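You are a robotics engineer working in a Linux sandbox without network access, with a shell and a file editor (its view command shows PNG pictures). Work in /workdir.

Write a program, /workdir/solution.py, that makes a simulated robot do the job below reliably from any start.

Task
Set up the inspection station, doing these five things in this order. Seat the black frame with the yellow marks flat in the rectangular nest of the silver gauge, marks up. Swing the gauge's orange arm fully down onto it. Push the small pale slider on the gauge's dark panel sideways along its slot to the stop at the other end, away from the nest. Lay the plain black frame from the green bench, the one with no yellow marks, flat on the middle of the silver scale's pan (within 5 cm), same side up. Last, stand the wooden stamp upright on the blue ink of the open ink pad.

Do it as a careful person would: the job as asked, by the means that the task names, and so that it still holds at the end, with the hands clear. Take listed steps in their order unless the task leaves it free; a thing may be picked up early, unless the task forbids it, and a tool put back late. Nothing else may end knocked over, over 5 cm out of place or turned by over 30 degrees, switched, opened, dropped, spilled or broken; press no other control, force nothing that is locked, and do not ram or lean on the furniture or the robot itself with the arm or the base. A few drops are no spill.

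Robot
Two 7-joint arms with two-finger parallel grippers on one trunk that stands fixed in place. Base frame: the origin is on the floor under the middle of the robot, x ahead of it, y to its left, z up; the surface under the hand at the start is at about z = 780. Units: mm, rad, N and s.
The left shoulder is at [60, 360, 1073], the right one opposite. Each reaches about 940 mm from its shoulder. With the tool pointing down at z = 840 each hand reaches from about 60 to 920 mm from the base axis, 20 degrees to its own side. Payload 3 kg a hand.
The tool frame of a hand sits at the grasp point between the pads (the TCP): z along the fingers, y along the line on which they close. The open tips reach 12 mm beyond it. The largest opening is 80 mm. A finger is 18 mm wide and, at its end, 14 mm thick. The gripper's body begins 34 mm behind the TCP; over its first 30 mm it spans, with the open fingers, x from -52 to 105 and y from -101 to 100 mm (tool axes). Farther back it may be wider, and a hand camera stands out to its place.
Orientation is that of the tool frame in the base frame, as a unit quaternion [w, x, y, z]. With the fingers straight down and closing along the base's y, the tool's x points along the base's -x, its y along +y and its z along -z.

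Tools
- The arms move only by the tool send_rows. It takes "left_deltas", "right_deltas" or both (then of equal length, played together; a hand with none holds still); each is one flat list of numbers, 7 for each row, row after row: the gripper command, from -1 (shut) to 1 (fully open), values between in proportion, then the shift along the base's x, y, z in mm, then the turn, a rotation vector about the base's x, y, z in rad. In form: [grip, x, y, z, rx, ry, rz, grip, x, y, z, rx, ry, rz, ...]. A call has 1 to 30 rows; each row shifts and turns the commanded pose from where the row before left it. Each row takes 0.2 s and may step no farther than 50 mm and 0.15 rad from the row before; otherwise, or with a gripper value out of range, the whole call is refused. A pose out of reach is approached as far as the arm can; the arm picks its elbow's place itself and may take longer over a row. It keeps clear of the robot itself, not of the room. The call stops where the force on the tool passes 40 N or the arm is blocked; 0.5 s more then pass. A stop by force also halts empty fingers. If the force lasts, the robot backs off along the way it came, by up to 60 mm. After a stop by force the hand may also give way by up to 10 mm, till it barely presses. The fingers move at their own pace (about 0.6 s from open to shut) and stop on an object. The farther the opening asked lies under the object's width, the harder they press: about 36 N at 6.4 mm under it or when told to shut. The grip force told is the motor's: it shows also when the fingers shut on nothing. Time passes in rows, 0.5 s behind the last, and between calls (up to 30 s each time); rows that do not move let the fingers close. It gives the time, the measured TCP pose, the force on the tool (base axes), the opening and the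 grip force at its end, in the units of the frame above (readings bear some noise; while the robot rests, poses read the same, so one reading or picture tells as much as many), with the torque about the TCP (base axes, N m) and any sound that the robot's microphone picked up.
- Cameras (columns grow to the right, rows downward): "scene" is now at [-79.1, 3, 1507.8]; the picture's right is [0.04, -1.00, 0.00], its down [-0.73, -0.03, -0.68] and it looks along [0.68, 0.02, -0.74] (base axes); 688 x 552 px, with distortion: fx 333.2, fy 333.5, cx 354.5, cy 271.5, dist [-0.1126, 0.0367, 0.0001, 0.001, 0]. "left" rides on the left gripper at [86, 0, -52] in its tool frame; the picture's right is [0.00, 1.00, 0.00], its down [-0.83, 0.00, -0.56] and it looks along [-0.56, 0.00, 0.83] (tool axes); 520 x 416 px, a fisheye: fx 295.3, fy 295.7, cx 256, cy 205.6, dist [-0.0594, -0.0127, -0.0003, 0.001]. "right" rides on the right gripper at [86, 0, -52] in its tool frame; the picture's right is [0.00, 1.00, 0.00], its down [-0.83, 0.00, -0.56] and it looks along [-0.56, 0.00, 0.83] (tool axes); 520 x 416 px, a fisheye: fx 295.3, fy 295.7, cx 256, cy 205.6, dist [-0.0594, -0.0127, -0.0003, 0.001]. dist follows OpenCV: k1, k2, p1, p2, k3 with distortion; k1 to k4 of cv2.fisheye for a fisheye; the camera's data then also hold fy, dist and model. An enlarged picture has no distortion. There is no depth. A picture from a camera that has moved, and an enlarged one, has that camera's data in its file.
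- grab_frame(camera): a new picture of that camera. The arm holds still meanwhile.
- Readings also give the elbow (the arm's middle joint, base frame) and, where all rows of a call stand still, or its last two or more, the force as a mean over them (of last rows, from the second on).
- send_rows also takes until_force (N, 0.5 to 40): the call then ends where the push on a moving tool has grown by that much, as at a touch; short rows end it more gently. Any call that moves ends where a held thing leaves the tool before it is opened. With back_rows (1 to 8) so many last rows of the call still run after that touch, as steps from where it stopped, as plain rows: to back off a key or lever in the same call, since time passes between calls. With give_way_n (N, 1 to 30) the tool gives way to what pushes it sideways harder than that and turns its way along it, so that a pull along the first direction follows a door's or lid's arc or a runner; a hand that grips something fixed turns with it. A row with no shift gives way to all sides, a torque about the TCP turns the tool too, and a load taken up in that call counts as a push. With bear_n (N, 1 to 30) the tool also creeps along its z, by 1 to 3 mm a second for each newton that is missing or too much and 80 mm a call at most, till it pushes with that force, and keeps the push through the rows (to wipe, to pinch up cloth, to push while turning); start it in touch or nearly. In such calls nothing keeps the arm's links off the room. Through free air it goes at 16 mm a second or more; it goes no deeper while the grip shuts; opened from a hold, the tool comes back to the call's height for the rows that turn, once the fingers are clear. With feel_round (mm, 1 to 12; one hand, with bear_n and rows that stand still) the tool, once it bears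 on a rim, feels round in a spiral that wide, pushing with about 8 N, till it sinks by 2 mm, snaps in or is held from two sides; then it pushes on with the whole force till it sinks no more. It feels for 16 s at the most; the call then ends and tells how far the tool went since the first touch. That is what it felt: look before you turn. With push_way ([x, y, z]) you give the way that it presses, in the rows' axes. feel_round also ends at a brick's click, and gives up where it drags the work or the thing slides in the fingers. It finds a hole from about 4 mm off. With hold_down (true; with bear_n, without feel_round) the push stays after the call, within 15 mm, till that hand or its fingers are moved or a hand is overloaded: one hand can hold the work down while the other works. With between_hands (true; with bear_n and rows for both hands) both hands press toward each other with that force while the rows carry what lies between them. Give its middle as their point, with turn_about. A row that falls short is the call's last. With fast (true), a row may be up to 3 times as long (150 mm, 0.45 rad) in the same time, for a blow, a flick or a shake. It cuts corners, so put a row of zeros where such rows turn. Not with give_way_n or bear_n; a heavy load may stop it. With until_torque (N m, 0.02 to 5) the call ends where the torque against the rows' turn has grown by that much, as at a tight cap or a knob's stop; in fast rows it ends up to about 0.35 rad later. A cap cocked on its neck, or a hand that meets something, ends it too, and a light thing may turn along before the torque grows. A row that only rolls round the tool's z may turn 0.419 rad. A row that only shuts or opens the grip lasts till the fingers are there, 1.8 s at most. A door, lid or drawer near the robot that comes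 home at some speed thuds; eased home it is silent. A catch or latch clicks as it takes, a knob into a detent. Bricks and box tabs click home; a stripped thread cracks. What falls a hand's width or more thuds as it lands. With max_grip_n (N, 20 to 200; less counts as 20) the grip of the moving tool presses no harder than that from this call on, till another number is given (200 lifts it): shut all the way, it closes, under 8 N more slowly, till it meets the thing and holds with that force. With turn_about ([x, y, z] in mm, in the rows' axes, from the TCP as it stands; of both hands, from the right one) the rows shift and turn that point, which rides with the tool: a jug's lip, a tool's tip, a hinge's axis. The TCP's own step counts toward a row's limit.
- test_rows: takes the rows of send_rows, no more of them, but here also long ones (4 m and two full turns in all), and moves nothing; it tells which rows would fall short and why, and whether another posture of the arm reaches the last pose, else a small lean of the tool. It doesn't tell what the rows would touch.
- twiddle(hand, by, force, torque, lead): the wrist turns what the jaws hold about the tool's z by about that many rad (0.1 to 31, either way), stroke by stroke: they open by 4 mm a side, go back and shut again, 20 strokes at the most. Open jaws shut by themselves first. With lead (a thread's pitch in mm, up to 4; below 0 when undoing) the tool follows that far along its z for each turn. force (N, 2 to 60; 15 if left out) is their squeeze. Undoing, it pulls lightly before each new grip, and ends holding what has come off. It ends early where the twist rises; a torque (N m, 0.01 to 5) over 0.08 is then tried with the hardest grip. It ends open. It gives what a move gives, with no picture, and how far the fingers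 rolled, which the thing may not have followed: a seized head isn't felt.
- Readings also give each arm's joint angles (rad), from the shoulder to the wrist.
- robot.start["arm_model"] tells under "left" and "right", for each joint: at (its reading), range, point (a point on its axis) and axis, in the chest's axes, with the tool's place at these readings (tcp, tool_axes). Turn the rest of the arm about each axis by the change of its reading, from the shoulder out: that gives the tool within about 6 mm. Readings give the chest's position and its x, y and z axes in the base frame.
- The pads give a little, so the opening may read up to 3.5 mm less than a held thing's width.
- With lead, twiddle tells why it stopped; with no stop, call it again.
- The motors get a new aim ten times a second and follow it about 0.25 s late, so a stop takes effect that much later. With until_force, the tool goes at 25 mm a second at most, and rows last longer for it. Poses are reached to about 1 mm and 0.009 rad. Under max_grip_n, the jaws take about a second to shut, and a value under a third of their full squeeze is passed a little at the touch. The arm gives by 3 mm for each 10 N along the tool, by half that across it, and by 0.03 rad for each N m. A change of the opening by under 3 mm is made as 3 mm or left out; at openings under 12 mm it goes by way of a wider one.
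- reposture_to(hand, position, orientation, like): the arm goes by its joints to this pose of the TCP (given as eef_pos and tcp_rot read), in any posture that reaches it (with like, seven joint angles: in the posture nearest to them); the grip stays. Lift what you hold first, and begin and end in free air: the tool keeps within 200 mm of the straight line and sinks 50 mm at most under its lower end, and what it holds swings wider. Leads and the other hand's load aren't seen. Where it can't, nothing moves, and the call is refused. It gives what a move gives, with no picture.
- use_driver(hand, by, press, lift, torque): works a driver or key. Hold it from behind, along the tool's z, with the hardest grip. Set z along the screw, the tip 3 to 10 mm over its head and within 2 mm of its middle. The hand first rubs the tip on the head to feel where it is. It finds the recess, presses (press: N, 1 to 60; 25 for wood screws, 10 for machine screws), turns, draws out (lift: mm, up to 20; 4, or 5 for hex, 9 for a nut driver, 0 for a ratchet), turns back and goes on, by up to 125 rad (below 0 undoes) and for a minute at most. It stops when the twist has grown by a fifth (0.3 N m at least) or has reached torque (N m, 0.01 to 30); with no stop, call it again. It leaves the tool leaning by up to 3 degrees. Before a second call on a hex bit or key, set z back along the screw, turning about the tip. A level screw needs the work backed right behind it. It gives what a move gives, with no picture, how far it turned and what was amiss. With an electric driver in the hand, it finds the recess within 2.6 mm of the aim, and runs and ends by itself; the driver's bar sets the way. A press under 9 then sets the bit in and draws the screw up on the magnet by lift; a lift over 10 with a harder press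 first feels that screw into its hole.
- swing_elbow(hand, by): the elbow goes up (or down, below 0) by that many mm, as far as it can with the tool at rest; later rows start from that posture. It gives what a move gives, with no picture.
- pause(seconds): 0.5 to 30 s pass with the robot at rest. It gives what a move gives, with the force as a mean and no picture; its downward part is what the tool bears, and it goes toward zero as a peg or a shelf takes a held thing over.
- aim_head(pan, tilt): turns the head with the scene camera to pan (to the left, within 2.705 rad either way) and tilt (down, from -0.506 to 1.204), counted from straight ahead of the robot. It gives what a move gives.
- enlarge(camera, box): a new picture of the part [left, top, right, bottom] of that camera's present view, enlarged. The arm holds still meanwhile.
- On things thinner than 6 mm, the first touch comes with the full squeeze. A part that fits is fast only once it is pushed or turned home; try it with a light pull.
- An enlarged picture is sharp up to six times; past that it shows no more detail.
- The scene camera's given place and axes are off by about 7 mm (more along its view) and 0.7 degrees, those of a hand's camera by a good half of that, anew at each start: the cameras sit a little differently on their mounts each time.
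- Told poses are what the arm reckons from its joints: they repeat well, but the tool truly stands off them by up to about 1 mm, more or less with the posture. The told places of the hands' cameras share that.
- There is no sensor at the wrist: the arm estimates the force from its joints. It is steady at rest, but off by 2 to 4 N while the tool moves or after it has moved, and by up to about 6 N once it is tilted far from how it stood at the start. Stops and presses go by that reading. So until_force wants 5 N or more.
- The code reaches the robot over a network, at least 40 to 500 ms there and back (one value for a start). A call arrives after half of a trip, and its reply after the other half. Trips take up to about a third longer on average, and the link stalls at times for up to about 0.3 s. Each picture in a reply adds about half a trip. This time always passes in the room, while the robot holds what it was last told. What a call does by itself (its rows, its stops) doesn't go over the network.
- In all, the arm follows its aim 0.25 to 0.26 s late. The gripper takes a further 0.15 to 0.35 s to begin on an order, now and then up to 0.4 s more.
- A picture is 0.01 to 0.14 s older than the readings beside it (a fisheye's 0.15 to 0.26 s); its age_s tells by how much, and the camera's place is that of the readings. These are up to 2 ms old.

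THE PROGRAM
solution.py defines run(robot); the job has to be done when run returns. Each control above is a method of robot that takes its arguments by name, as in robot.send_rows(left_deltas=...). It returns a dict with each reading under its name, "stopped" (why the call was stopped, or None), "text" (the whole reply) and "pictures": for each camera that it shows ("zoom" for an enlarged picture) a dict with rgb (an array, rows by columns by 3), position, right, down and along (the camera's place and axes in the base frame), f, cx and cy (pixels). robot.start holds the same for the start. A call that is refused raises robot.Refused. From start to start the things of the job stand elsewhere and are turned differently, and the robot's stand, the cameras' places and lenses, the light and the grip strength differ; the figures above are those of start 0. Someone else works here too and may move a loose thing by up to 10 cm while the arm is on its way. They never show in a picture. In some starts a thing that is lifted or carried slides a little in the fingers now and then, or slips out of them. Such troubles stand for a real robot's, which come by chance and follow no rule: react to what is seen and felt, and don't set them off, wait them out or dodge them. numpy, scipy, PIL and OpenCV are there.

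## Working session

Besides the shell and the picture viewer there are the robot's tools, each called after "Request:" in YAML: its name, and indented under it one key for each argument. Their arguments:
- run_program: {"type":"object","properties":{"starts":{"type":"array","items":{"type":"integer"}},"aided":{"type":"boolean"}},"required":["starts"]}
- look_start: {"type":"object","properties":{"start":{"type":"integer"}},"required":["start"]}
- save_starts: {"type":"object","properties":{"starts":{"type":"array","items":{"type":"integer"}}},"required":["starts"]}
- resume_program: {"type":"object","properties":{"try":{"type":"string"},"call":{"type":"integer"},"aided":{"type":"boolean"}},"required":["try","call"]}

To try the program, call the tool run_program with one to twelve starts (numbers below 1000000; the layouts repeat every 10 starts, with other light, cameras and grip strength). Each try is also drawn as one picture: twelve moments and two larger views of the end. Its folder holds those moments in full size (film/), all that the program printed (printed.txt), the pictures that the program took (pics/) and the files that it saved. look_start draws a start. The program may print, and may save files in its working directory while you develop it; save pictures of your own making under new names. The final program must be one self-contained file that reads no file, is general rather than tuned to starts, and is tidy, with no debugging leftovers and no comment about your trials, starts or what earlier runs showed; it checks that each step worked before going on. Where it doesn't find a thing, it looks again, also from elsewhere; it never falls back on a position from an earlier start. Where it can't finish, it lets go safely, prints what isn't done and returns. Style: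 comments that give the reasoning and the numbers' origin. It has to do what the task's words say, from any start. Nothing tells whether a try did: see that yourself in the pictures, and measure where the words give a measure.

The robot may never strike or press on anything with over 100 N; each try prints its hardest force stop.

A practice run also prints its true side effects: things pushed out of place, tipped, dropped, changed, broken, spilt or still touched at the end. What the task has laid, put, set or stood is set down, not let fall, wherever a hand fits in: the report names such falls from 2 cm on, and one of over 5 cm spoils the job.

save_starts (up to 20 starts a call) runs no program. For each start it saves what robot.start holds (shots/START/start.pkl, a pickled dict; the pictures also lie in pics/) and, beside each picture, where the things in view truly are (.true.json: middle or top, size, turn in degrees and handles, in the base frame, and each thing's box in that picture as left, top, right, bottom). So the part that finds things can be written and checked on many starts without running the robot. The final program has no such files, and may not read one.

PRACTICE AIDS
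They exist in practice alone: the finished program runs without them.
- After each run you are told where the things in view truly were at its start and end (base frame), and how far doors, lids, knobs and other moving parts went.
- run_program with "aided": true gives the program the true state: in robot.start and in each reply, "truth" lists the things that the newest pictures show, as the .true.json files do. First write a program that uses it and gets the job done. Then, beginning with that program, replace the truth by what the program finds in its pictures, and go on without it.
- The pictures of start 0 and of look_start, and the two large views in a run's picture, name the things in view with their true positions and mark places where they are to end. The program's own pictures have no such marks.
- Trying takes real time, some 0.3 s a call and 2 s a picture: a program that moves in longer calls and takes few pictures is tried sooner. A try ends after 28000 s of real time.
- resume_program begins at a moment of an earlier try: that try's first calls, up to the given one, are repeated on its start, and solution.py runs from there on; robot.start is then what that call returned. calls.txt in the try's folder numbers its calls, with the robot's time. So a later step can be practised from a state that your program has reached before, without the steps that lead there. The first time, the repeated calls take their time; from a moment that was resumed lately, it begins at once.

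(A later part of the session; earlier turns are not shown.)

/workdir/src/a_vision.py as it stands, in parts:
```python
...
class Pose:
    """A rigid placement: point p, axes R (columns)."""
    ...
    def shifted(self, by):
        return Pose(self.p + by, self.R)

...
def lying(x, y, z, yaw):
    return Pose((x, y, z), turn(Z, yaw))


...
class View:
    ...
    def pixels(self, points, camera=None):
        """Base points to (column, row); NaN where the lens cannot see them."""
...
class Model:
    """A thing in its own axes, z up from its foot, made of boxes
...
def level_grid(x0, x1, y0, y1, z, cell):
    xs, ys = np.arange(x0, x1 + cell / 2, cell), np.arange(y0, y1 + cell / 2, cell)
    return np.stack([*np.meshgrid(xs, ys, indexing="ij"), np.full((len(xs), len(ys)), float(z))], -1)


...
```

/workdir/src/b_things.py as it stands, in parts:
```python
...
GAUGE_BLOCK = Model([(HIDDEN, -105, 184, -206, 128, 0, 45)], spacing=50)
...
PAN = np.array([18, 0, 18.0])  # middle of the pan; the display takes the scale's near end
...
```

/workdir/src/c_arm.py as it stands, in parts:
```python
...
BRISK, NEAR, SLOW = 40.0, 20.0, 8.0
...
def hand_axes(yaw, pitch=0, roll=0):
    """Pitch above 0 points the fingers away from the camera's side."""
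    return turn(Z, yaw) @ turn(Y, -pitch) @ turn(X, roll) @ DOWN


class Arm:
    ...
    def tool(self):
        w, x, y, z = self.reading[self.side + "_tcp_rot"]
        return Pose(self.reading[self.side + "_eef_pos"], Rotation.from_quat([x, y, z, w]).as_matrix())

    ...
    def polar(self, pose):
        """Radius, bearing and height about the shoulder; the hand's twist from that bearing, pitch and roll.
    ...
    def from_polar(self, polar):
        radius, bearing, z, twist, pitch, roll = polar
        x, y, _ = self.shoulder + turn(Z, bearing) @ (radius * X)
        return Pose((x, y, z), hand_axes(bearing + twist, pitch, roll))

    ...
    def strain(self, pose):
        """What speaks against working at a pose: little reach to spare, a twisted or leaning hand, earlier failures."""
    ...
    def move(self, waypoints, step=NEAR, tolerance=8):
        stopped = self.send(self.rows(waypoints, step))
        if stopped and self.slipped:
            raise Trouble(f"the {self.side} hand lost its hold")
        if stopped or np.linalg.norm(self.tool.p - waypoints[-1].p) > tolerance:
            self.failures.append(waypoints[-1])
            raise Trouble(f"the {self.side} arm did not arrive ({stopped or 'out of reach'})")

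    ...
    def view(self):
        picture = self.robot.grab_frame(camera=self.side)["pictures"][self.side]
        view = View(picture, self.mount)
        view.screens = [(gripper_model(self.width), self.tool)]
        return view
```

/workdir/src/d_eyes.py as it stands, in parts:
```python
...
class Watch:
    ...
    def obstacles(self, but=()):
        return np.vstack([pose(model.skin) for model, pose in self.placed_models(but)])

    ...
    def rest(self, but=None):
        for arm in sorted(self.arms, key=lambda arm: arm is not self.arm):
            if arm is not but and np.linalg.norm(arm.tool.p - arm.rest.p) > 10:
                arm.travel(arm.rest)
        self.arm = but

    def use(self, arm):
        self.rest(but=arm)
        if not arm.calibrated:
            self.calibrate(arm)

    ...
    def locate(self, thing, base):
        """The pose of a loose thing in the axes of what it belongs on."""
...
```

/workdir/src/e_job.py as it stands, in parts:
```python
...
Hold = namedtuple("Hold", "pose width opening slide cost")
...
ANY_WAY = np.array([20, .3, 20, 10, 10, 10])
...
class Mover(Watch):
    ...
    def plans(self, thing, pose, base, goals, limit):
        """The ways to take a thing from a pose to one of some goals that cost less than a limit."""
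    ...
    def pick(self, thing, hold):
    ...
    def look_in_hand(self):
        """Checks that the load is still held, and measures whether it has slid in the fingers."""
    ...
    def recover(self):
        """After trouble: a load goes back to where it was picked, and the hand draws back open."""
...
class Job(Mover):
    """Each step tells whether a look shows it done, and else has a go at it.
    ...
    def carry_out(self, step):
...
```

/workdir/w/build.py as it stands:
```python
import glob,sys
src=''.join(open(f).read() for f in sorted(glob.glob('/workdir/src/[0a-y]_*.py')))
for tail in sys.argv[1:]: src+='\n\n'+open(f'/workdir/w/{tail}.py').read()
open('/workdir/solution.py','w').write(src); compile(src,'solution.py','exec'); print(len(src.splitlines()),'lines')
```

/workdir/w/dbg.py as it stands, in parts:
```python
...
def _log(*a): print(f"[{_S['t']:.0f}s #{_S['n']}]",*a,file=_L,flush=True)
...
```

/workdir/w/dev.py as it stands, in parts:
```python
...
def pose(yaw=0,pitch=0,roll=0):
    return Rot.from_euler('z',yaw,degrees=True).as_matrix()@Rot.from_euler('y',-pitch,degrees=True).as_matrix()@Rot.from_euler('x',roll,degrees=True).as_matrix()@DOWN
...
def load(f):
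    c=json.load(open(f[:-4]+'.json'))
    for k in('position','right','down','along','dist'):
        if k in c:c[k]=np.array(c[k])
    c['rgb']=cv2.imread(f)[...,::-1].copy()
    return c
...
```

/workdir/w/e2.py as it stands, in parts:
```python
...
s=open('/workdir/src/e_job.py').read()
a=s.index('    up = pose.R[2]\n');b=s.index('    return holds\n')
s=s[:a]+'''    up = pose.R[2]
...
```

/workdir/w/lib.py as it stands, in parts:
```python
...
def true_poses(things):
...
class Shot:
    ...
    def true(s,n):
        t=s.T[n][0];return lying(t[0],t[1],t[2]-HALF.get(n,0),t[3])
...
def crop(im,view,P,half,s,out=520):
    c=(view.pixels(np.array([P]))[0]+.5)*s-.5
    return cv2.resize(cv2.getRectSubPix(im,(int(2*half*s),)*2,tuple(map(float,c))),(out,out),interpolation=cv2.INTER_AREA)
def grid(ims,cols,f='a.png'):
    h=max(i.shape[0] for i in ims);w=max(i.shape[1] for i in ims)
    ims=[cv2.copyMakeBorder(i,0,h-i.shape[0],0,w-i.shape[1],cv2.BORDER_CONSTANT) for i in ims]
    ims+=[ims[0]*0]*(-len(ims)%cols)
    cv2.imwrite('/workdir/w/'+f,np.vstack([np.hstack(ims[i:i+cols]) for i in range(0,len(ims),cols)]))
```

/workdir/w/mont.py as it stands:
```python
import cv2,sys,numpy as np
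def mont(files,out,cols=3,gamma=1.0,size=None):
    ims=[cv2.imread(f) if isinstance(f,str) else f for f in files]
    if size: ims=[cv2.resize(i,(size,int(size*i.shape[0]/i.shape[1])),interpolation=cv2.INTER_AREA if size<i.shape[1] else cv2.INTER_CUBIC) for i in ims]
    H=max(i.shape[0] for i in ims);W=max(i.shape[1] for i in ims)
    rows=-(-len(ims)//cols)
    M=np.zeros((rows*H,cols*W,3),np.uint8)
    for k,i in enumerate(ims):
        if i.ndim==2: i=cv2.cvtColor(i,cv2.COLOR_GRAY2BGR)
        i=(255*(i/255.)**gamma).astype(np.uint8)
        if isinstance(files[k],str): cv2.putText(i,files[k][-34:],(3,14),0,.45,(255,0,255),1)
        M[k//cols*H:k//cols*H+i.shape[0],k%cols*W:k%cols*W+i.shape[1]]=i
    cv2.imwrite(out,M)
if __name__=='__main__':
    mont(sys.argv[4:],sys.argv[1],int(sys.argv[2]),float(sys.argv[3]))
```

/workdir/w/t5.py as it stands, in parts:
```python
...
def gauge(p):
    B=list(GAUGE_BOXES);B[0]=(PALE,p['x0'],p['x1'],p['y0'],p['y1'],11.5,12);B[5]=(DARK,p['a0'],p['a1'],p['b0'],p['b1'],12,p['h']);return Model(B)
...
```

```bash
cd /workdir && cp -r src w/old/src_016; cut -c1-230 runs/016_start37/log.txt | sed -n '/plan stamp/,$p' | grep -v "measure ink\|recover\|carry z\|pick -> \|spots" | sed 's/; the commanded.*//' | awk '{k=$1 $2 $3; if (k==p && $3=="measure") {last=$0; next} ; p=k; print}' | cut -c1-175 | head -100
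```

```text
[623s #240] plan stamp 19 right pad (0.0 0.0 60.0) from (262.8 37.2 840.0 10.9 -15.0 0.0) to (433.4 41.0 854.0 -53.7 -15.0 0.0)
[632s #245]   rows right {'until_force': 8} None [270.0, -201.4, 840.2] F [1.4, 0.2, 3.4] w 59.7 {}
[634s #246]   rows right {'max_grip_n': 200} None [269.9, -201.4, 840.2] F [1.4, 0.3, 3.2] w 30.0 {}
[636s #248]   inhand 0.98 0.98 d (0.2 -0.1 -0.2 -0.1 0.2) at (270.3 -200.5 804.7 48.3 0.0) ERR(1.3 0.5 -0.3 0.3 0.0) w 30.0
[642s #249] DEV drop stamp (382.4 -86.5 900.0)
[642s #249] put TROUBLE the right hand lost its hold
[652s #256]   measure stamp 0.00 (382.7 -86.3 794.0 -1.4 0.0) ERR(-33.3 -71.3 29.0 -0.0 -103.0)
[660s #258]   measure stamp 0.94 (420.7 -51.5 813.1 -166.8 105.8) ERR(-2.8 0.2 -1.5 0.0 2.8)
[660s #258] across stamp 0.93 free ERR(-0.2 0.4 1.9 -0.0 2.0) dev 24.6 now (423.5 -51.5 816.1 -170.3 105.0) ERR(-0.2 0.4 1.9 -0.0 2.0)
[676s #267] plan stamp 56 left bench (0.6 4.3 61.3) from (497.5 -45.1 804.3 -33.2 25.0 0.0) to (370.3 -44.4 841.3 -53.4 -80.0 -0.0)
[684s #270] pick TROUBLE the stamp may have moved
[696s #277]   measure stamp 0.99 (422.7 -52.0 813.0 -167.5 108.5) ERR(-0.3 -0.7 -3.3 0.0 5.5)
[704s #279]   measure stamp 0.97 (418.2 -49.9 808.2 -170.4 103.1) ERR(-5.2 2.3 -4.7 -0.0 0.1)
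[704s #279] across stamp 0.92 free ERR(-1.3 0.5 1.2 -0.0 -0.8) dev 21.7 now (421.6 -52.0 813.5 -170.6 102.2) ERR(-1.3 0.5 1.2 -0.0 -0.8)
[721s #288] plan stamp 43 left bench (0.4 4.4 61.5) from (496.7 -45.1 804.8 -34.4 22.2 -0.0) to (374.1 -43.9 841.5 -51.5 -80.0 -0.0)
[734s #293]   rows left {'until_force': 8} None [410.4, 8.2, 804.1] F [-0.1, -1.6, -1.2] w 44.1 {}
[735s #294]   rows left {'max_grip_n': 200} None [410.3, 8.2, 804.1] F [0.0, -1.5, -1.1] w 30.0 {}
[737s #296]   inhand 0.90 0.79 d (-0.1 0.9 -0.1 0.1 0.2) at (422.3 -52.0 838.9 -170.2 102.2) ERR(-0.9 0.5 1.6 -0.0 -0.8) w 30.0
[739s #297]   rows left {} stopped in row 3 (left hand): the held thing left the tool
[739s #297] DEV drop stamp (410.8 8.0 880.7)
[739s #297] put TROUBLE the left hand lost its hold
[750s #304]   measure stamp 0.28 (429.8 -47.8 796.0 -152.5 90.0) ERR(10.8 -8.2 -6.0 -0.0 -7.0)
[758s #306]   measure stamp 0.89 (431.1 -31.5 812.4 -133.4 99.7) ERR(1.1 -1.2 3.9 -0.0 2.7)
[758s #306] across stamp 0.95 free ERR(-0.7 0.1 1.2 0.0 -0.3) dev 17.9 now (429.4 -30.4 807.8 -132.6 96.7) ERR(-0.7 0.1 1.2 0.0 -0.3)
[770s #309] plan stamp 36 right pad (0.9 4.4 62.0) from (491.5 48.9 805.0 -90.2 16.7 -0.0) to (437.5 41.4 856.0 24.7 -80.0 0.0)
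[781s #314]   rows right {'until_force': 8} None [383.3, 10.8, 805.0] F [-0.7, 0.2, 4.1] w 43.8 {}
[783s #315]   rows right {'max_grip_n': 200} None [383.3, 10.8, 805.0] F [-0.8, 0.0, 4.2] w 30.0 {}
[785s #316]   rows right {} stopped in row 6 (right hand): the held thing left the tool
[785s #316] put TROUBLE the right hand lost its hold
[797s #323]   measure stamp 0.95 (428.6 -17.8 800.7 -127.2 95.4) ERR(0.1 2.0 -5.0 -0.0 -0.6)
[805s #325]   measure stamp 0.98 (422.9 -20.1 801.5 -127.3 96.3) ERR(-5.5 -0.3 -4.7 -0.0 0.3)
[805s #325] across stamp 0.95 free ERR(-0.3 -0.0 1.4 -0.0 2.9) dev 19.4 now (427.8 -19.7 809.5 -127.6 98.9) ERR(-0.3 -0.0 1.4 -0.0 2.9)
[805s #326] plan stamp 34 right pad (0.8 4.4 61.8) from (493.0 49.8 804.3 -85.8 18.9 0.0) to (437.8 41.3 855.8 25.5 -80.0 0.0)
[820s #330] pick TROUBLE the stamp may have moved
[834s #337]   measure stamp 0.91 (430.4 -17.8 796.0 -124.6 90.0) ERR(1.3 1.3 -6.0 0.0 -6.0)
[841s #339]   measure stamp 0.93 (422.5 -20.2 800.5 -127.5 95.6) ERR(-5.8 -0.2 -5.3 -0.0 -0.4)
[841s #339] across stamp 0.93 free ERR(-0.5 0.3 0.6 0.0 1.9) dev 17.8 now (428.0 -19.1 807.9 -126.9 97.9) ERR(-0.5 0.3 0.6 0.0 1.9)
[841s #340] plan stamp 34 right pad (0.8 4.4 61.9) from (492.9 49.9 803.8 -85.3 17.9 0.0) to (437.7 41.3 855.9 25.8 -80.0 -0.0)
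[860s #346]   rows right {'until_force': 8} None [378.6, 16.2, 803.6] F [-1.4, 1.1, 2.3] w 43.8 {}
[862s #347]   rows right {'max_grip_n': 200} None [378.6, 16.5, 803.6] F [-1.3, 1.4, 3.6] w 30.0 {}
[864s #348]   rows right {} stopped in row 6 (right hand): the held thing left the tool
[864s #348] put TROUBLE the right hand lost its hold
[876s #355]   measure stamp 0.92 (430.3 -13.7 796.0 -121.2 90.0) ERR(0.9 1.5 -4.0 0.0 -2.0)
[884s #357]   measure stamp 0.96 (422.9 -16.0 796.0 -123.0 90.0) ERR(-5.8 0.2 -4.0 -0.0 -2.0)
[884s #357] across stamp 0.93 free ERR(-0.8 0.7 1.3 -0.0 0.3) dev 8.0 now (428.0 -15.3 802.9 -122.7 92.3) ERR(-0.8 0.7 1.3 -0.0 0.3)
[884s #358] plan stamp 29 right pad (0.1 4.5 62.3) from (492.7 50.2 804.9 -82.8 12.3 0.0) to (437.4 41.4 856.3 34.9 -80.0 -0.0)
[903s #364]   rows right {'until_force': 8} None [376.0, 16.9, 805.3] F [-0.1, 0.4, 2.9] w 43.8 {}
[904s #365]   rows right {'max_grip_n': 200} None [376.0, 16.8, 805.3] F [-0.1, 0.4, 2.9] w 30.0 {}
[906s #367]   inhand 1.00 1.00 d (0.3 -2.1 0.1 2.7 2.2) at (429.1 -16.5 826.2 -121.9 90.3) ERR(0.0 0.1 1.0 -0.0 -1.7) w 30.0
[908s #368]   rows right {} stopped in row 5 (right hand): the held thing left the tool
[908s #368] put TROUBLE the right hand lost its hold
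[920s #375]   measure stamp 0.16 (421.3 -12.2 796.0 -122.0 90.0) ERR(-68.8 58.5 -3.0 0.0 -10.0)
[928s #377]   measure stamp 0.98 (433.5 -15.9 800.3 27.4 100.1) ERR(-5.2 0.3 -5.5 0.0 0.1)
[928s #377] across stamp 0.95 free ERR(-0.4 1.1 1.0 -0.0 0.6) dev 19.1 now (437.9 -15.4 807.2 26.7 100.6) ERR(-0.4 1.1 1.0 -0.0 0.6)
[945s #386] plan stamp 10 right bench (21.0 5.0 8.0) from (528.3 40.9 815.2 -14.2 12.8 10.9) to (623.4 52.1 801.0 -7.1 -0.0 -0.0)
[958s #391]   rows right {'until_force': 8} None [459.0, -14.9, 815.4] F [0.9, 2.2, 2.3] w 30.3 {}
[959s #392]   rows right {'max_grip_n': 200} None [459.0, -14.9, 815.5] F [1.1, 2.0, 2.3] w 16.5 {}
[961s #393]   rows right {} stopped in row 6 (right hand): the held thing left the tool
[961s #393] put TROUBLE the right hand lost its hold
[972s #400]   measure stamp 0.17 (434.9 -14.2 808.4 18.3 101.4) ERR(34.8 -6.5 -5.4 0.0 22.4)
[982s #402]   measure stamp 0.98 (419.8 -4.0 802.0 -14.8 82.1) ERR(0.9 2.0 1.3 -0.0 3.1)
[982s #402] across stamp 0.94 free ERR(-0.5 0.9 0.2 0.0 0.6) dev 12.1 now (416.8 -5.1 799.1 -8.0 79.6) ERR(-0.5 0.9 0.2 0.0 0.6)
[982s #403] plan stamp 20 right pad (-0.0 4.4 63.3) from (455.9 40.2 814.9 41.9 9.6 0.0) to (437.0 41.3 857.3 36.4 -70.0 0.0)
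[997s #408]   rows right {'until_force': 8} None [409.4, -67.9, 814.7] F [-2.0, 0.5, 4.0] w 43.8 {}
[999s #409]   rows right {'max_grip_n': 200} None [409.5, -67.9, 814.8] F [-2.0, 0.4, 4.0] w 30.0 {}
[1001s #411]   inhand 0.88 0.69 d (-0.9 -0.0 -0.6 -0.1 0.3) at (417.2 -5.9 824.1 -8.1 79.6) ERR(-0.2 -0.9 1.2 -0.0 0.6) w 30.0
[1008s #413]   inhand 0.93 0.89 d (-0.4 0.7 1.9 0.4 1.8) at (388.1 -75.5 842.9 -11.9 1.8) ERR(0.3 2.7 3.9 0.1 0.8) w 30.0
[1008s #413]   spot FAILED ink pad
[1013s #415]   inhand 0.96 0.95 d (-0.4 0.7 1.9 0.4 1.8) at (397.4 -31.6 954.2 -12.0 43.5) ERR(-0.3 -0.8 4.5 -1.0 -0.5) w 30.0
[1017s #417]   inhand 0.93 0.93 d (-0.4 0.7 1.9 0.4 1.8) at (386.9 -75.5 839.3 -12.6 0.1) ERR(-0.1 2.6 3.3 0.4 -0.9) w 30.0
[1019s #419]   inhand 0.98 1.00 d (-0.4 0.7 1.9 0.4 1.8) at (387.1 -76.5 816.6 -12.6 0.1) ERR(0.1 2.4 3.6 0.4 -0.9) w 30.0
[1023s #421]   rows right {'until_force': 8} stopped in row 4 (right hand): the force on the tool changed by as much as was asked
[1026s #423] put -> None
[1034s #428]   measure stamp 1.00 (386.5 -76.8 794.0 -12.4 0.0) ERR(-0.5 0.2 0.0 0.6 0.0)
[1041s #430]   measure stamp 0.95 (386.5 -76.4 794.0 -10.5 0.0) ERR(-0.5 0.6 0.0 2.5 0.0)
[1041s #430] across stamp 0.96 free ERR(-0.5 0.3 0.5 0.6 1.2) dev 2.0 now (386.6 -76.4 794.0 -10.9 0.0) ERR(-0.4 0.6 0.0 2.1 0.0)
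[1052s #432] END real 1297
```

```bash
cd /workdir && grep -h "left the tool" runs/016_start37/log.txt | sed 's/the commanded pose now[^[]*//' | cut -c1-260; echo; for f in runs/01[2-6]*/log.txt; do n=$(grep -c "left the tool" $f); p=$(grep -c "pick -> " $f); [ $n -gt 0 ] && echo "$f slips $n picks $p: $(grep -o 'stopped in row [0-9]* (.* hand): the held' $f | awk '{print $4}' | tr '\n' ' ')"; done; ls runs/016_start37/v3[4-9]*
```

```text
[304s #107]   rows right {} stopped in row 19 (right hand): the held thing left the tool; the commanded pose is now the measured one [559.7, -174.1, 871.0] F [-0.9, -0.8, 1.4] w 0.0 {}
[739s #297]   rows left {} stopped in row 3 (left hand): the held thing left the tool; the commanded pose is now the measured one [410.8, 8.0, 880.7] F [0.0, -2.1, -2.1] w 0.0 {}
[785s #316]   rows right {} stopped in row 6 (right hand): the held thing left the tool; the commanded pose is now the measured one [383.3, 10.6, 829.8] F [-0.7, 1.6, 2.8] w 0.0 {}
[864s #348]   rows right {} stopped in row 6 (right hand): the held thing left the tool; the commanded pose is now the measured one [378.9, 16.4, 828.6] F [-1.1, 0.7, 2.0] w 0.0 {}
[908s #368]   rows right {} stopped in row 5 (right hand): the held thing left the tool; the commanded pose is now the measured one [376.8, 15.8, 902.7] F [-2.0, 0.4, 2.5] w 0.0 {}
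[961s #393]   rows right {} stopped in row 6 (right hand): the held thing left the tool; the commanded pose is now the measured one [458.8, -15.0, 839.7] F [-1.1, 1.6, 2.2] w 0.0 {}

runs/013_start11/log.txt slips 1 picks 4: 5 
runs/014_start16/log.txt slips 3 picks 16: 14 29 6 
runs/015_start22/log.txt slips 2 picks 11: 6 10 
runs/016_start21/log.txt slips 1 picks 8: 8 
runs/016_start29/log.txt slips 1 picks 10: 6 
runs/016_start37/log.txt slips 6 picks 14: 19 3 6 6 5 6 
runs/016_start37/v344.pkl
runs/016_start37/v353.pkl
runs/016_start37/v355.pkl
runs/016_start37/v357.pkl
runs/016_start37/v362.pkl
runs/016_start37/v367.pkl
runs/016_start37/v373.pkl
runs/016_start37/v375.pkl
runs/016_start37/v377.pkl
runs/016_start37/v383.pkl
runs/016_start37/v385.pkl
runs/016_start37/v389.pkl
runs/016_start37/v398.pkl
```

```bash
cd /workdir/w && cat > t19.py <<'E'
from lib import *
for i in range(10):
    T={}
    for f in glob.glob(f'/workdir/shots/{i}/pics/*.true.json'):T.update(true_poses(json.load(open(f))['things']))
    y=T['gauge'].p[1]
    print(i,'nest y',y,' | '.join(f"{n.split()[0]} {T[n].p[0]:.0f} {T[n].p[1]:.0f} (rel {T[n].p[1]-y:.0f}) yaw {T[n].yaw:.0f}" for n in('marked frame','plain frame','stamp','ink pad') if n in T))
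E
python3 t19.py
```

```text
0 nest y 92.0 marked 565 70 (rel -22) yaw 162 | plain 333 -229 (rel -321) yaw -39 | stamp 260 -40 (rel -132) yaw 94 | ink 253 65 (rel -27) yaw 7
1 nest y -108.0 marked 581 -131 (rel -23) yaw -179 | plain 315 -483 (rel -375) yaw -15 | stamp 449 -333 (rel -225) yaw 95 | ink 382 0 (rel 108) yaw 8
2 nest y 92.0 marked 513 37 (rel -55) yaw 168 | plain 294 -235 (rel -327) yaw -120 | stamp 310 12 (rel -80) yaw -149 | ink 323 369 (rel 277) yaw 165
3 nest y -108.0 marked 456 -184 (rel -76) yaw 9 | plain 376 -503 (rel -395) yaw -5 | stamp 282 -218 (rel -110) yaw 44 | ink 293 87 (rel 195) yaw -62
4 nest y -108.0 marked 521 -144 (rel -36) yaw -167 | plain 337 -371 (rel -263) yaw -150 | stamp 285 3 (rel 111) yaw 122 | ink 257 236 (rel 344) yaw 171
5 nest y 92.0 marked 567 24 (rel -68) yaw 13 | plain 301 -321 (rel -413) yaw 19 | stamp 398 -124 (rel -216) yaw 87 | ink 350 387 (rel 295) yaw 87
6 nest y 92.0 marked 436 61 (rel -31) yaw 91 | plain 295 -274 (rel -366) yaw 55 | stamp 345 211 (rel 119) yaw -118 | ink 374 393 (rel 301) yaw 98
7 nest y -158.0 marked 415 -296 (rel -138) yaw -92 | plain 395 -535 (rel -377) yaw -179 | stamp 270 -202 (rel -44) yaw 49 | ink 387 -76 (rel 82) yaw -13
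8 nest y 292.0 marked 540 257 (rel -35) yaw -90 | plain 301 -85 (rel -377) yaw 28 | stamp 395 290 (rel -2) yaw -52 | ink 290 511 (rel 219) yaw 13
9 nest y -108.0 marked 553 -166 (rel -58) yaw 1 | plain 344 -303 (rel -195) yaw 176 | stamp 296 -116 (rel -8) yaw 92 | ink 260 238 (rel 346) yaw -121
```

```bash
cd /workdir/w && cat > t20.py <<'E'
from lib import *
from multiprocessing import Pool
class Fake:
    start=pickle.load(open('/workdir/shots/0/start.pkl','rb'));Refused=RuntimeError
def one(i):
    rng=np.random.default_rng(i);job=Job(Fake());U=rng.uniform
    y=rng.choice([-208,-158,-108,-8,92,192,292,342])
    job.gauge.pose=lying(785,y,780,0);job.scale.pose=lying(820,y-362,780,0)
    R={'marked frame':(400,590,-150,10),'plain frame':(280,410,-430,-180),'stamp':(245,460,-240,140),'ink pad':(245,400,-40,360)}
    pad=Model([(0,-55,55,-35,110,0,14)])
    fixed=[Pose((550,y+143,780))(Model([(0,-30,30,-45,45,0,35)]).skin),job.gauge.pose(GAUGE_BLOCK.skin)]
    for t in(job.marked,job.plain,job.pad,job.stamp):
        for _ in range(500):
            r=R[t.name];P=lying(U(*r[:2]),y+U(*r[2:]),780,U(0,360));m=pad if t is job.pad else t.model
            sk=P(m.skin);o=np.vstack(fixed)
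            if sk[:,0].min()>190 and np.linalg.norm(sk[::3,None,:2]-o[None,::3,:2],axis=-1).min()>25:break
        else:return None
        t.pose=P;fixed.append(sk)
    def spots(radius):
        g=level_grid(200,720,-500,500,780,10).reshape(-1,3)[:,:2];o=np.vstack([job.obstacles(),fixed[0],job.pad.pose(pad.skin),[[565+a,y-412+b,780] for a in(-60,0,60) for b in(-60,0,60)]])[::3,:2]
        g=g[(np.linalg.norm(g[:,None]-o[None],axis=-1).min(1)>radius)&(g[:,0]>200+radius)&(abs(g[:,1])<500-radius)];s=[]
        while len(g) and len(s)<4:s.append(g[np.linalg.norm(g-(430,0),axis=1).argmin()]);g=g[np.linalg.norm(g-s[-1],axis=1)>120]
        return s
    job.free_spots=spots;o=[]
    def trial(th,base,G):
        for n,(place,aims,limit) in enumerate(job.aims(th,base,G)):
            p=min(job.plans(th,th.pose,place,aims,limit),key=lambda p:p.cost,default=None)
            if p:break
        else:n=-1
        o.append((th.name,n,round(p.cost) if p else None,int(y),np.round(th.pose.p[:2]).tolist(),round(th.pose.yaw),np.round(base.pose.p[:2]).tolist()));th.pose=base.pose@G[0]
    trial(job.marked,job.gauge,[lying(0,0,12,-90)]);job.lever_angle=0
    trial(job.plain,job.scale,[lying(*PAN,a) for a in range(0,360,90)])
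    trial(job.stamp,job.pad,[lying(0,0,14,a) for a in(0,180)])
    return o
with Pool(2) as P:res=[r for o in P.map(one,range(400)) if o for r in o]
print(Counter(r[:2] for r in res))
for r in res:
    if r[1] not in(0,1):print(r)
for n in('marked frame','plain frame','stamp'):print(n,np.percentile([r[2] for r in res if r[0]==n and r[2] is not None],[50,90,99]),Counter(r[3] for r in res if r[0]==n and r[1]==1))
E
time python3 t20.py
```

```text
Counter({('stamp', 0): 400, ('marked frame', 0): 388, ('plain frame', 0): 379, ('marked frame', 1): 11, ('plain frame', -1): 10, ('plain frame', 2): 8, ('plain frame', 1): 3, ('marked frame', 2): 1})
('plain frame', 2, 108, -158, [328.0, -460.0], -121, [820.0, -520.0])
('plain frame', -1, None, -208, [308.0, -459.0], 169, [820.0, -570.0])
('marked frame', 2, 71, 92, [413.0, 50.0], 170, [785.0, 92.0])
('plain frame', -1, None, -208, [292.0, -394.0], -86, [820.0, -570.0])
('plain frame', -1, None, 92, [284.0, -308.0], -86, [820.0, -270.0])
('plain frame', 2, 155, 192, [313.0, -215.0], -59, [820.0, -170.0])
('plain frame', -1, None, -8, [300.0, -388.0], 179, [820.0, -370.0])
('plain frame', -1, None, -8, [294.0, -352.0], -79, [820.0, -370.0])
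('plain frame', 2, 62, -8, [349.0, -429.0], -118, [820.0, -370.0])
('plain frame', -1, None, -8, [293.0, -243.0], -77, [820.0, -370.0])
('plain frame', -1, None, -8, [318.0, -304.0], -80, [820.0, -370.0])
('plain frame', 2, 77, -108, [331.0, -480.0], -105, [820.0, -470.0])
('plain frame', -1, None, -8, [318.0, -276.0], -146, [820.0, -370.0])
('plain frame', 2, 138, -8, [363.0, -361.0], -128, [820.0, -370.0])
('plain frame', 2, 65, -208, [315.0, -606.0], -169, [820.0, -570.0])
('plain frame', -1, None, 92, [298.0, -294.0], -91, [820.0, -270.0])
('plain frame', 2, 92, -158, [327.0, -440.0], -123, [820.0, -520.0])
('plain frame', 2, 105, -208, [344.0, -460.0], -115, [820.0, -570.0])
('plain frame', -1, None, -108, [303.0, -422.0], -91, [820.0, -470.0])
marked frame [ 8.   26.   50.01] Counter({-8: 7, 192: 1, -108: 1, 292: 1, -158: 1})
plain frame [14.   33.   93.43] Counter({92: 2, 192: 1})
stamp [14. 26. 30.] Counter()
real	2m2.617s
user	3m44.802s
sys	0m7.202s
```

```bash
cd /workdir/w && python3 - <<'E'
from lib import *
for t in json.load(open('/workdir/shots/0/pics/000_scene.true.json'))['things']:
    if 'frame' in t['name']:print(t)
ims=[]
for n in (144,148):
    s=Shot('015_start20',n);im=(255*(np.asarray(s.lens['rgb'])[...,::-1]/255.)**.55).astype('uint8');im=cv2.resize(im,None,fx=2,fy=2,interpolation=cv2.INTER_CUBIC)
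    ims.append(crop(im,s.view,s.poses['plain frame']((0,0,15)),125,2,600))
grid(ims,2)
E
```

```text
bash:  5997 Segmentation fault         python3 - <<'E'
from lib import *
for t in json.load(open('/workdir/shots/0/pics/000_scene.true.json'))['things']:
    if 'frame' in t['name']:print(t)
ims=[]
for n in (144,148):
    s=Shot('015_start20',n);im=(255*(np.asarray(s.lens['rgb'])[...,::-1]/255.)**.55).astype('uint8');im=cv2.resize(im,None,fx=2,fy=2,interpolation=cv2.INTER_CUBIC)
    ims.append(crop(im,s.view,s.poses['plain frame']((0,0,15)),125,2,600))
grid(ims,2)
E
```

View /workdir/w/a.png

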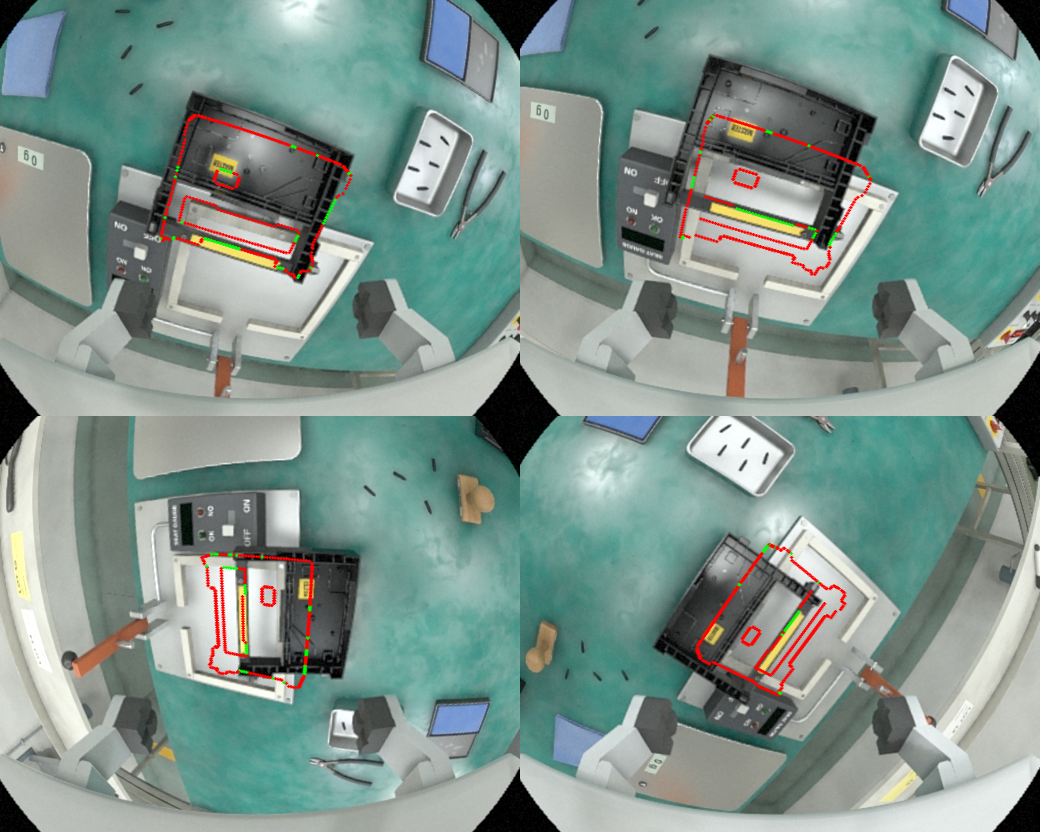

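```bash
cd /workdir/w && python3 - <<'E'
from lib import *
for t in json.load(open('/workdir/shots/0/pics/000_scene.true.json'))['things']:
    if 'frame' in t['name']:print(t,flush=True)
ims=[]
for f in sorted(glob.glob('/workdir/runs/013_start1[0235]/v*.pkl')):
    s=Shot(f.split('/')[-2],int(f[-7:-4]));P=s.poses['plain frame']
    if P is None or s.load:continue
    c=s.view.pixels(P((0,0,15))[None])[0];d=np.linalg.norm(s.view.camera.p-P.p)
    if np.linalg.norm(c-(256,205))<40 and d<330 and len(ims)<2 and P.p[2]>790:
        im=(255*(np.asarray(s.lens['rgb'])[...,::-1]/255.)**.55).astype('uint8');im=cv2.resize(im,None,fx=2,fy=2,interpolation=cv2.INTER_CUBIC)
        ims.append(crop(im,s.view,P((0,0,15)),125,2,560))
grid(ims,2)
E
```

```text
{'name': 'yellow-marked master frame', 'centre': [565.0, 70.0, 798.0], 'size': [190.0, 150.0, 36.0], 'yaw': 162.0, 'tilt': 0, 'foot_top_z': [780.0, 816.0], 'box': [298, 241, 372, 305]}
{'name': 'plastic frame', 'centre': [333.0, -229.0, 798.0], 'size': [190.0, 150.0, 36.0], 'yaw': -39.0, 'tilt': 0, 'foot_top_z': [780.0, 816.0], 'box': [409, 301, 503, 393]}
```

View /workdir/w/a.png

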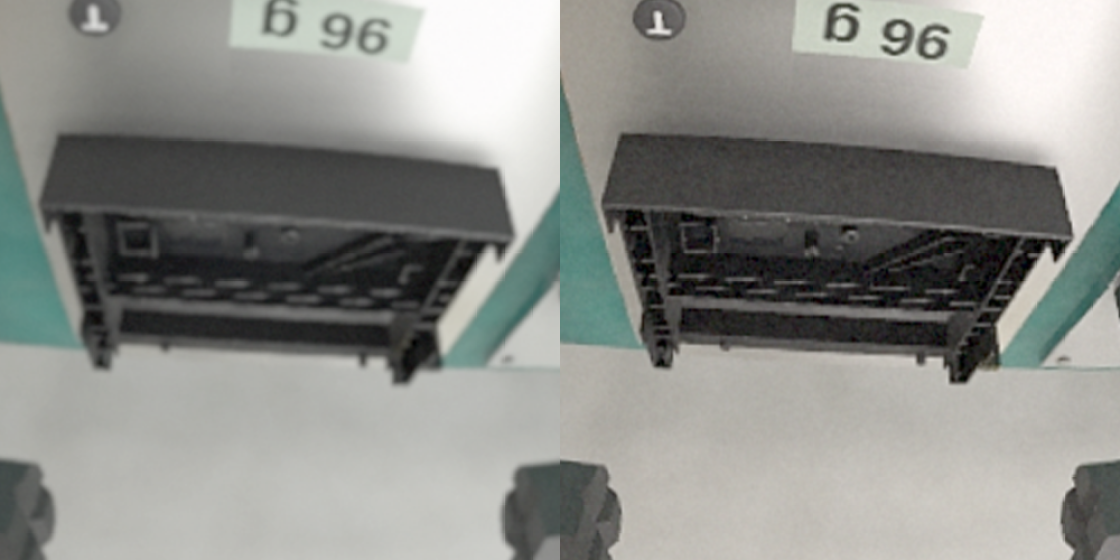

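```bash
cd /workdir && cat > w/holds.py <<'E'
def _dev(robot):
    job=Job(robot);job.carry_out(job.look_round)
    Job.holding=lambda s:not s.arm.slipped and s.arm.width>1
    C=[('bar mid',(7,67.7,17),0,0),('bar off',(45,67.7,17),0,0),('bar pitch',(7,67.7,19),0,-20),('rail- back',(-74.75,-22,21),90,0),('rail+ back',(88.25,-22,21),90,0),
       ('rail- front',(-74.75,36,21),90,0),('rail+ front',(88.25,40,21),90,0),('beam off',(-50,7.7,21),0,0),('beam mid',(7,7.7,21),0,0)]
    for name,p,yaw,pitch in C:
        try:
            job.locate(job.marked,job.gauge);P=job.marked.pose
            c,arm,h=min(((a.strain(P@h.pose),a,h) for a in job.arms for h in [Hold(Pose(p,hand_axes(yaw+y,pitch)),14,34,ANY_WAY,0) for y in(0,180)]),key=lambda x:x[0])
            _log('DEV try',name,round(c),_T['marked frame'])
            job.use(arm);job.marked.doubted_at=P.p;job.pick(job.marked,h)
            arm.move([arm.tool.shifted(25*Z)],SLOW);job.look_in_hand()
            q=arm.polar(arm.tool);q[2]+=45;a=arm.from_polar(q);q[3]+=40*np.sign(arm.wrist_middle-q[3])
            arm.move([a,arm.from_polar(q),a]);job.look_in_hand()
            _log('DEV held',name,arm.width,_T['marked frame'])
        except Trouble as e:_log('DEV fail',name,e)
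        job.recover()
    job.rest()
_run=_dev
E
python3 w/build.py dbg holds
```

```text
1412 lines
```

Request:
run_program:
  starts: [30,36]
  aided: true

```text
start 30: the program ran to its end; ended at 420 s after 195 calls; force stops 0; side effects: none; picture: runs/017_start30/film.png
truly, at the start (base frame, mm): yellow-marked master frame middle [565.0, 70.0, 798.0], turned 162.0 degrees; gauge nest top [785.0, 92.0, 792.0], turned -90.0 degrees; gauge arm middle [922.0, 85.0, 935.0], turned to 85.0 degrees (shut 0.0, open 108.0); gauge switch middle [760.0, -62.0, 833.0], slid to 0.0 (shut 0.0, open 18.0); plastic frame middle [333.0, -229.0, 798.0], turned -39.0 degrees; kitchen scale pan top [838.0, -270.0, 798.0], turned -90.0 degrees; rubber stamp middle [260.0, -40.0, 819.0], turned 94.0 degrees; ink pad top [253.0, 65.0, 794.0], turned 7.0 degrees; kitchen scale tare button middle [707.0, -344.0, 799.0], slid to -0.0 (shut 0.0, open 2.0); blue wiping cloth middle [565.0, -320.0, 783.0], its own corners [[501.0, -263.0, 781.0], [500.0, -269.0, 783.0], [503.0, -269.0, 784.0], [506.0, -264.0, 786.0]], 27% lying open; offcut tin middle [550.0, 235.0, 797.0], turned -87.0 degrees; plastic offcut middle [533.0, 223.0, 787.0], turned -85.0 degrees; plastic offcut middle [551.0, 251.0, 787.0], turned -85.0 degrees; plastic offcut middle [515.0, 251.0, 787.0], turned -102.0 degrees; plastic offcut middle [587.0, 251.0, 787.0], turned -69.0 degrees; sponge middle [670.0, -450.0, 796.0]
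truly, at the end (base frame, mm): yellow-marked master frame middle [509.0, 70.0, 798.0], turned 163.0 degrees; gauge nest top [785.0, 92.0, 792.0], turned -90.0 degrees; gauge arm middle [922.0, 85.0, 935.0], turned to 85.0 degrees (shut 0.0, open 108.0); gauge switch middle [760.0, -62.0, 833.0], slid to 0.0 (shut 0.0, open 18.0); plastic frame middle [333.0, -229.0, 798.0], turned -39.0 degrees; kitchen scale pan top [838.0, -270.0, 798.0], turned -90.0 degrees; rubber stamp middle [260.0, -40.0, 819.0], turned 94.0 degrees; ink pad top [253.0, 65.0, 794.0], turned 7.0 degrees; count key middle [487.0, -509.0, 824.0], slid to -0.0 (shut 0.0, open 5.0); hand brush middle [520.0, -810.0, 919.0], turned -87.0 degrees; black nipper handle middle [556.0, 393.0, 785.0], turned to 20.0 degrees (shut 0.0, open 20.0)
truly, parts that move: gauge arm turns from 0 (shut) to 108 (open) degrees: 85 at the start, 85 to 85 on the way, 85 at the end; gauge switch slides from 0 (shut) to 18 (open) mm: 0 at the start, 0 to 0 on the way, 0 at the end; kitchen scale tare button slides from 0 (shut) to 2 (open) mm: -0 at the start, -0 to -0 on the way, -0 at the end; small spray bottle trigger turns from 0 (shut) to 20 (open) degrees: -0 at the start, -0 to -0 on the way, -0 at the end; count key slides from 0 (shut) to 5 (open) mm: -0 at the start, -0 to -0 on the way, -0 at the end; zero key slides from 0 (shut) to 5 (open) mm: -0 at the start, -0 to -0 on the way, -0 at the end; black nipper handle turns from 0 (shut) to 20 (open) degrees: 20 at the start, 20 to 20 on the way, 20 at the end; top drawer slides from 0 (shut) to 380 (open) mm: 0 at the start, 0 to 0 on the way, 0 at the end

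start 36: the program ran to its end; ended at 451 s after 197 calls; force stops 0; side effects: none; picture: runs/017_start36/film.png
truly, at the start (base frame, mm): yellow-marked master frame middle [436.0, 61.0, 798.0], turned 91.0 degrees; gauge nest top [785.0, 92.0, 792.0], turned -90.0 degrees; gauge arm middle [922.0, 85.0, 935.0], turned to 85.0 degrees (shut 0.0, open 108.0); gauge switch middle [760.0, -62.0, 833.0], slid to 0.0 (shut 0.0, open 18.0); plastic frame middle [295.0, -274.0, 798.0], turned 55.0 degrees; kitchen scale pan top [838.0, -270.0, 798.0], turned -90.0 degrees; rubber stamp middle [345.0, 211.0, 819.0], turned -118.0 degrees; ink pad top [374.0, 393.0, 794.0], turned 98.0 degrees; sprue nippers middle [563.0, 351.0, 785.0], turned 6.0 degrees; offcut tin middle [550.0, 235.0, 797.0], turned -87.0 degrees; plastic offcut middle [551.0, 251.0, 787.0], turned -85.0 degrees; plastic offcut middle [569.0, 223.0, 787.0], turned -83.0 degrees; plastic offcut middle [515.0, 251.0, 787.0], turned -102.0 degrees; black nipper handle middle [556.0, 393.0, 785.0], turned to 20.0 degrees (shut 0.0, open 20.0); plastic offcut middle [533.0, 223.0, 787.0], turned -85.0 degrees; plastic offcut middle [500.0, -169.0, 783.0], turned -87.0 degrees
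truly, at the end (base frame, mm): yellow-marked master frame middle [444.0, 60.0, 798.0], turned 92.0 degrees; gauge nest top [785.0, 92.0, 792.0], turned -90.0 degrees; gauge arm middle [922.0, 85.0, 935.0], turned to 85.0 degrees (shut 0.0, open 108.0); gauge switch middle [760.0, -62.0, 833.0], slid to 0.0 (shut 0.0, open 18.0); plastic frame middle [295.0, -274.0, 798.0], turned 55.0 degrees; kitchen scale pan top [838.0, -270.0, 798.0], turned -90.0 degrees; rubber stamp middle [345.0, 211.0, 819.0], turned -118.0 degrees; ink pad top [374.0, 393.0, 794.0], turned 98.0 degrees; count key middle [487.0, -509.0, 824.0], slid to -0.0 (shut 0.0, open 5.0); zero key middle [487.0, -534.0, 824.0], slid to -0.0 (shut 0.0, open 5.0); hand brush middle [520.0, -810.0, 919.0], turned -87.0 degrees; black nipper handle middle [556.0, 393.0, 785.0], turned to 20.0 degrees (shut 0.0, open 20.0); ink pad middle [338.0, 388.0, 788.0], turned 98.0 degrees
truly, parts that move: gauge arm turns from 0 (shut) to 108 (open) degrees: 85 at the start, 85 to 85 on the way, 85 at the end; gauge switch slides from 0 (shut) to 18 (open) mm: 0 at the start, 0 to 0 on the way, 0 at the end; black nipper handle turns from 0 (shut) to 20 (open) degrees: 20 at the start, 20 to 20 on the way, 20 at the end; count key slides from 0 (shut) to 5 (open) mm: -0 at the start, -0 to -0 on the way, -0 at the end; zero key slides from 0 (shut) to 5 (open) mm: -0 at the start, -0 to -0 on the way, -0 at the end; top drawer slides from 0 (shut) to 380 (open) mm: 0 at the start, 0 to 0 on the way, 0 at the end
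```

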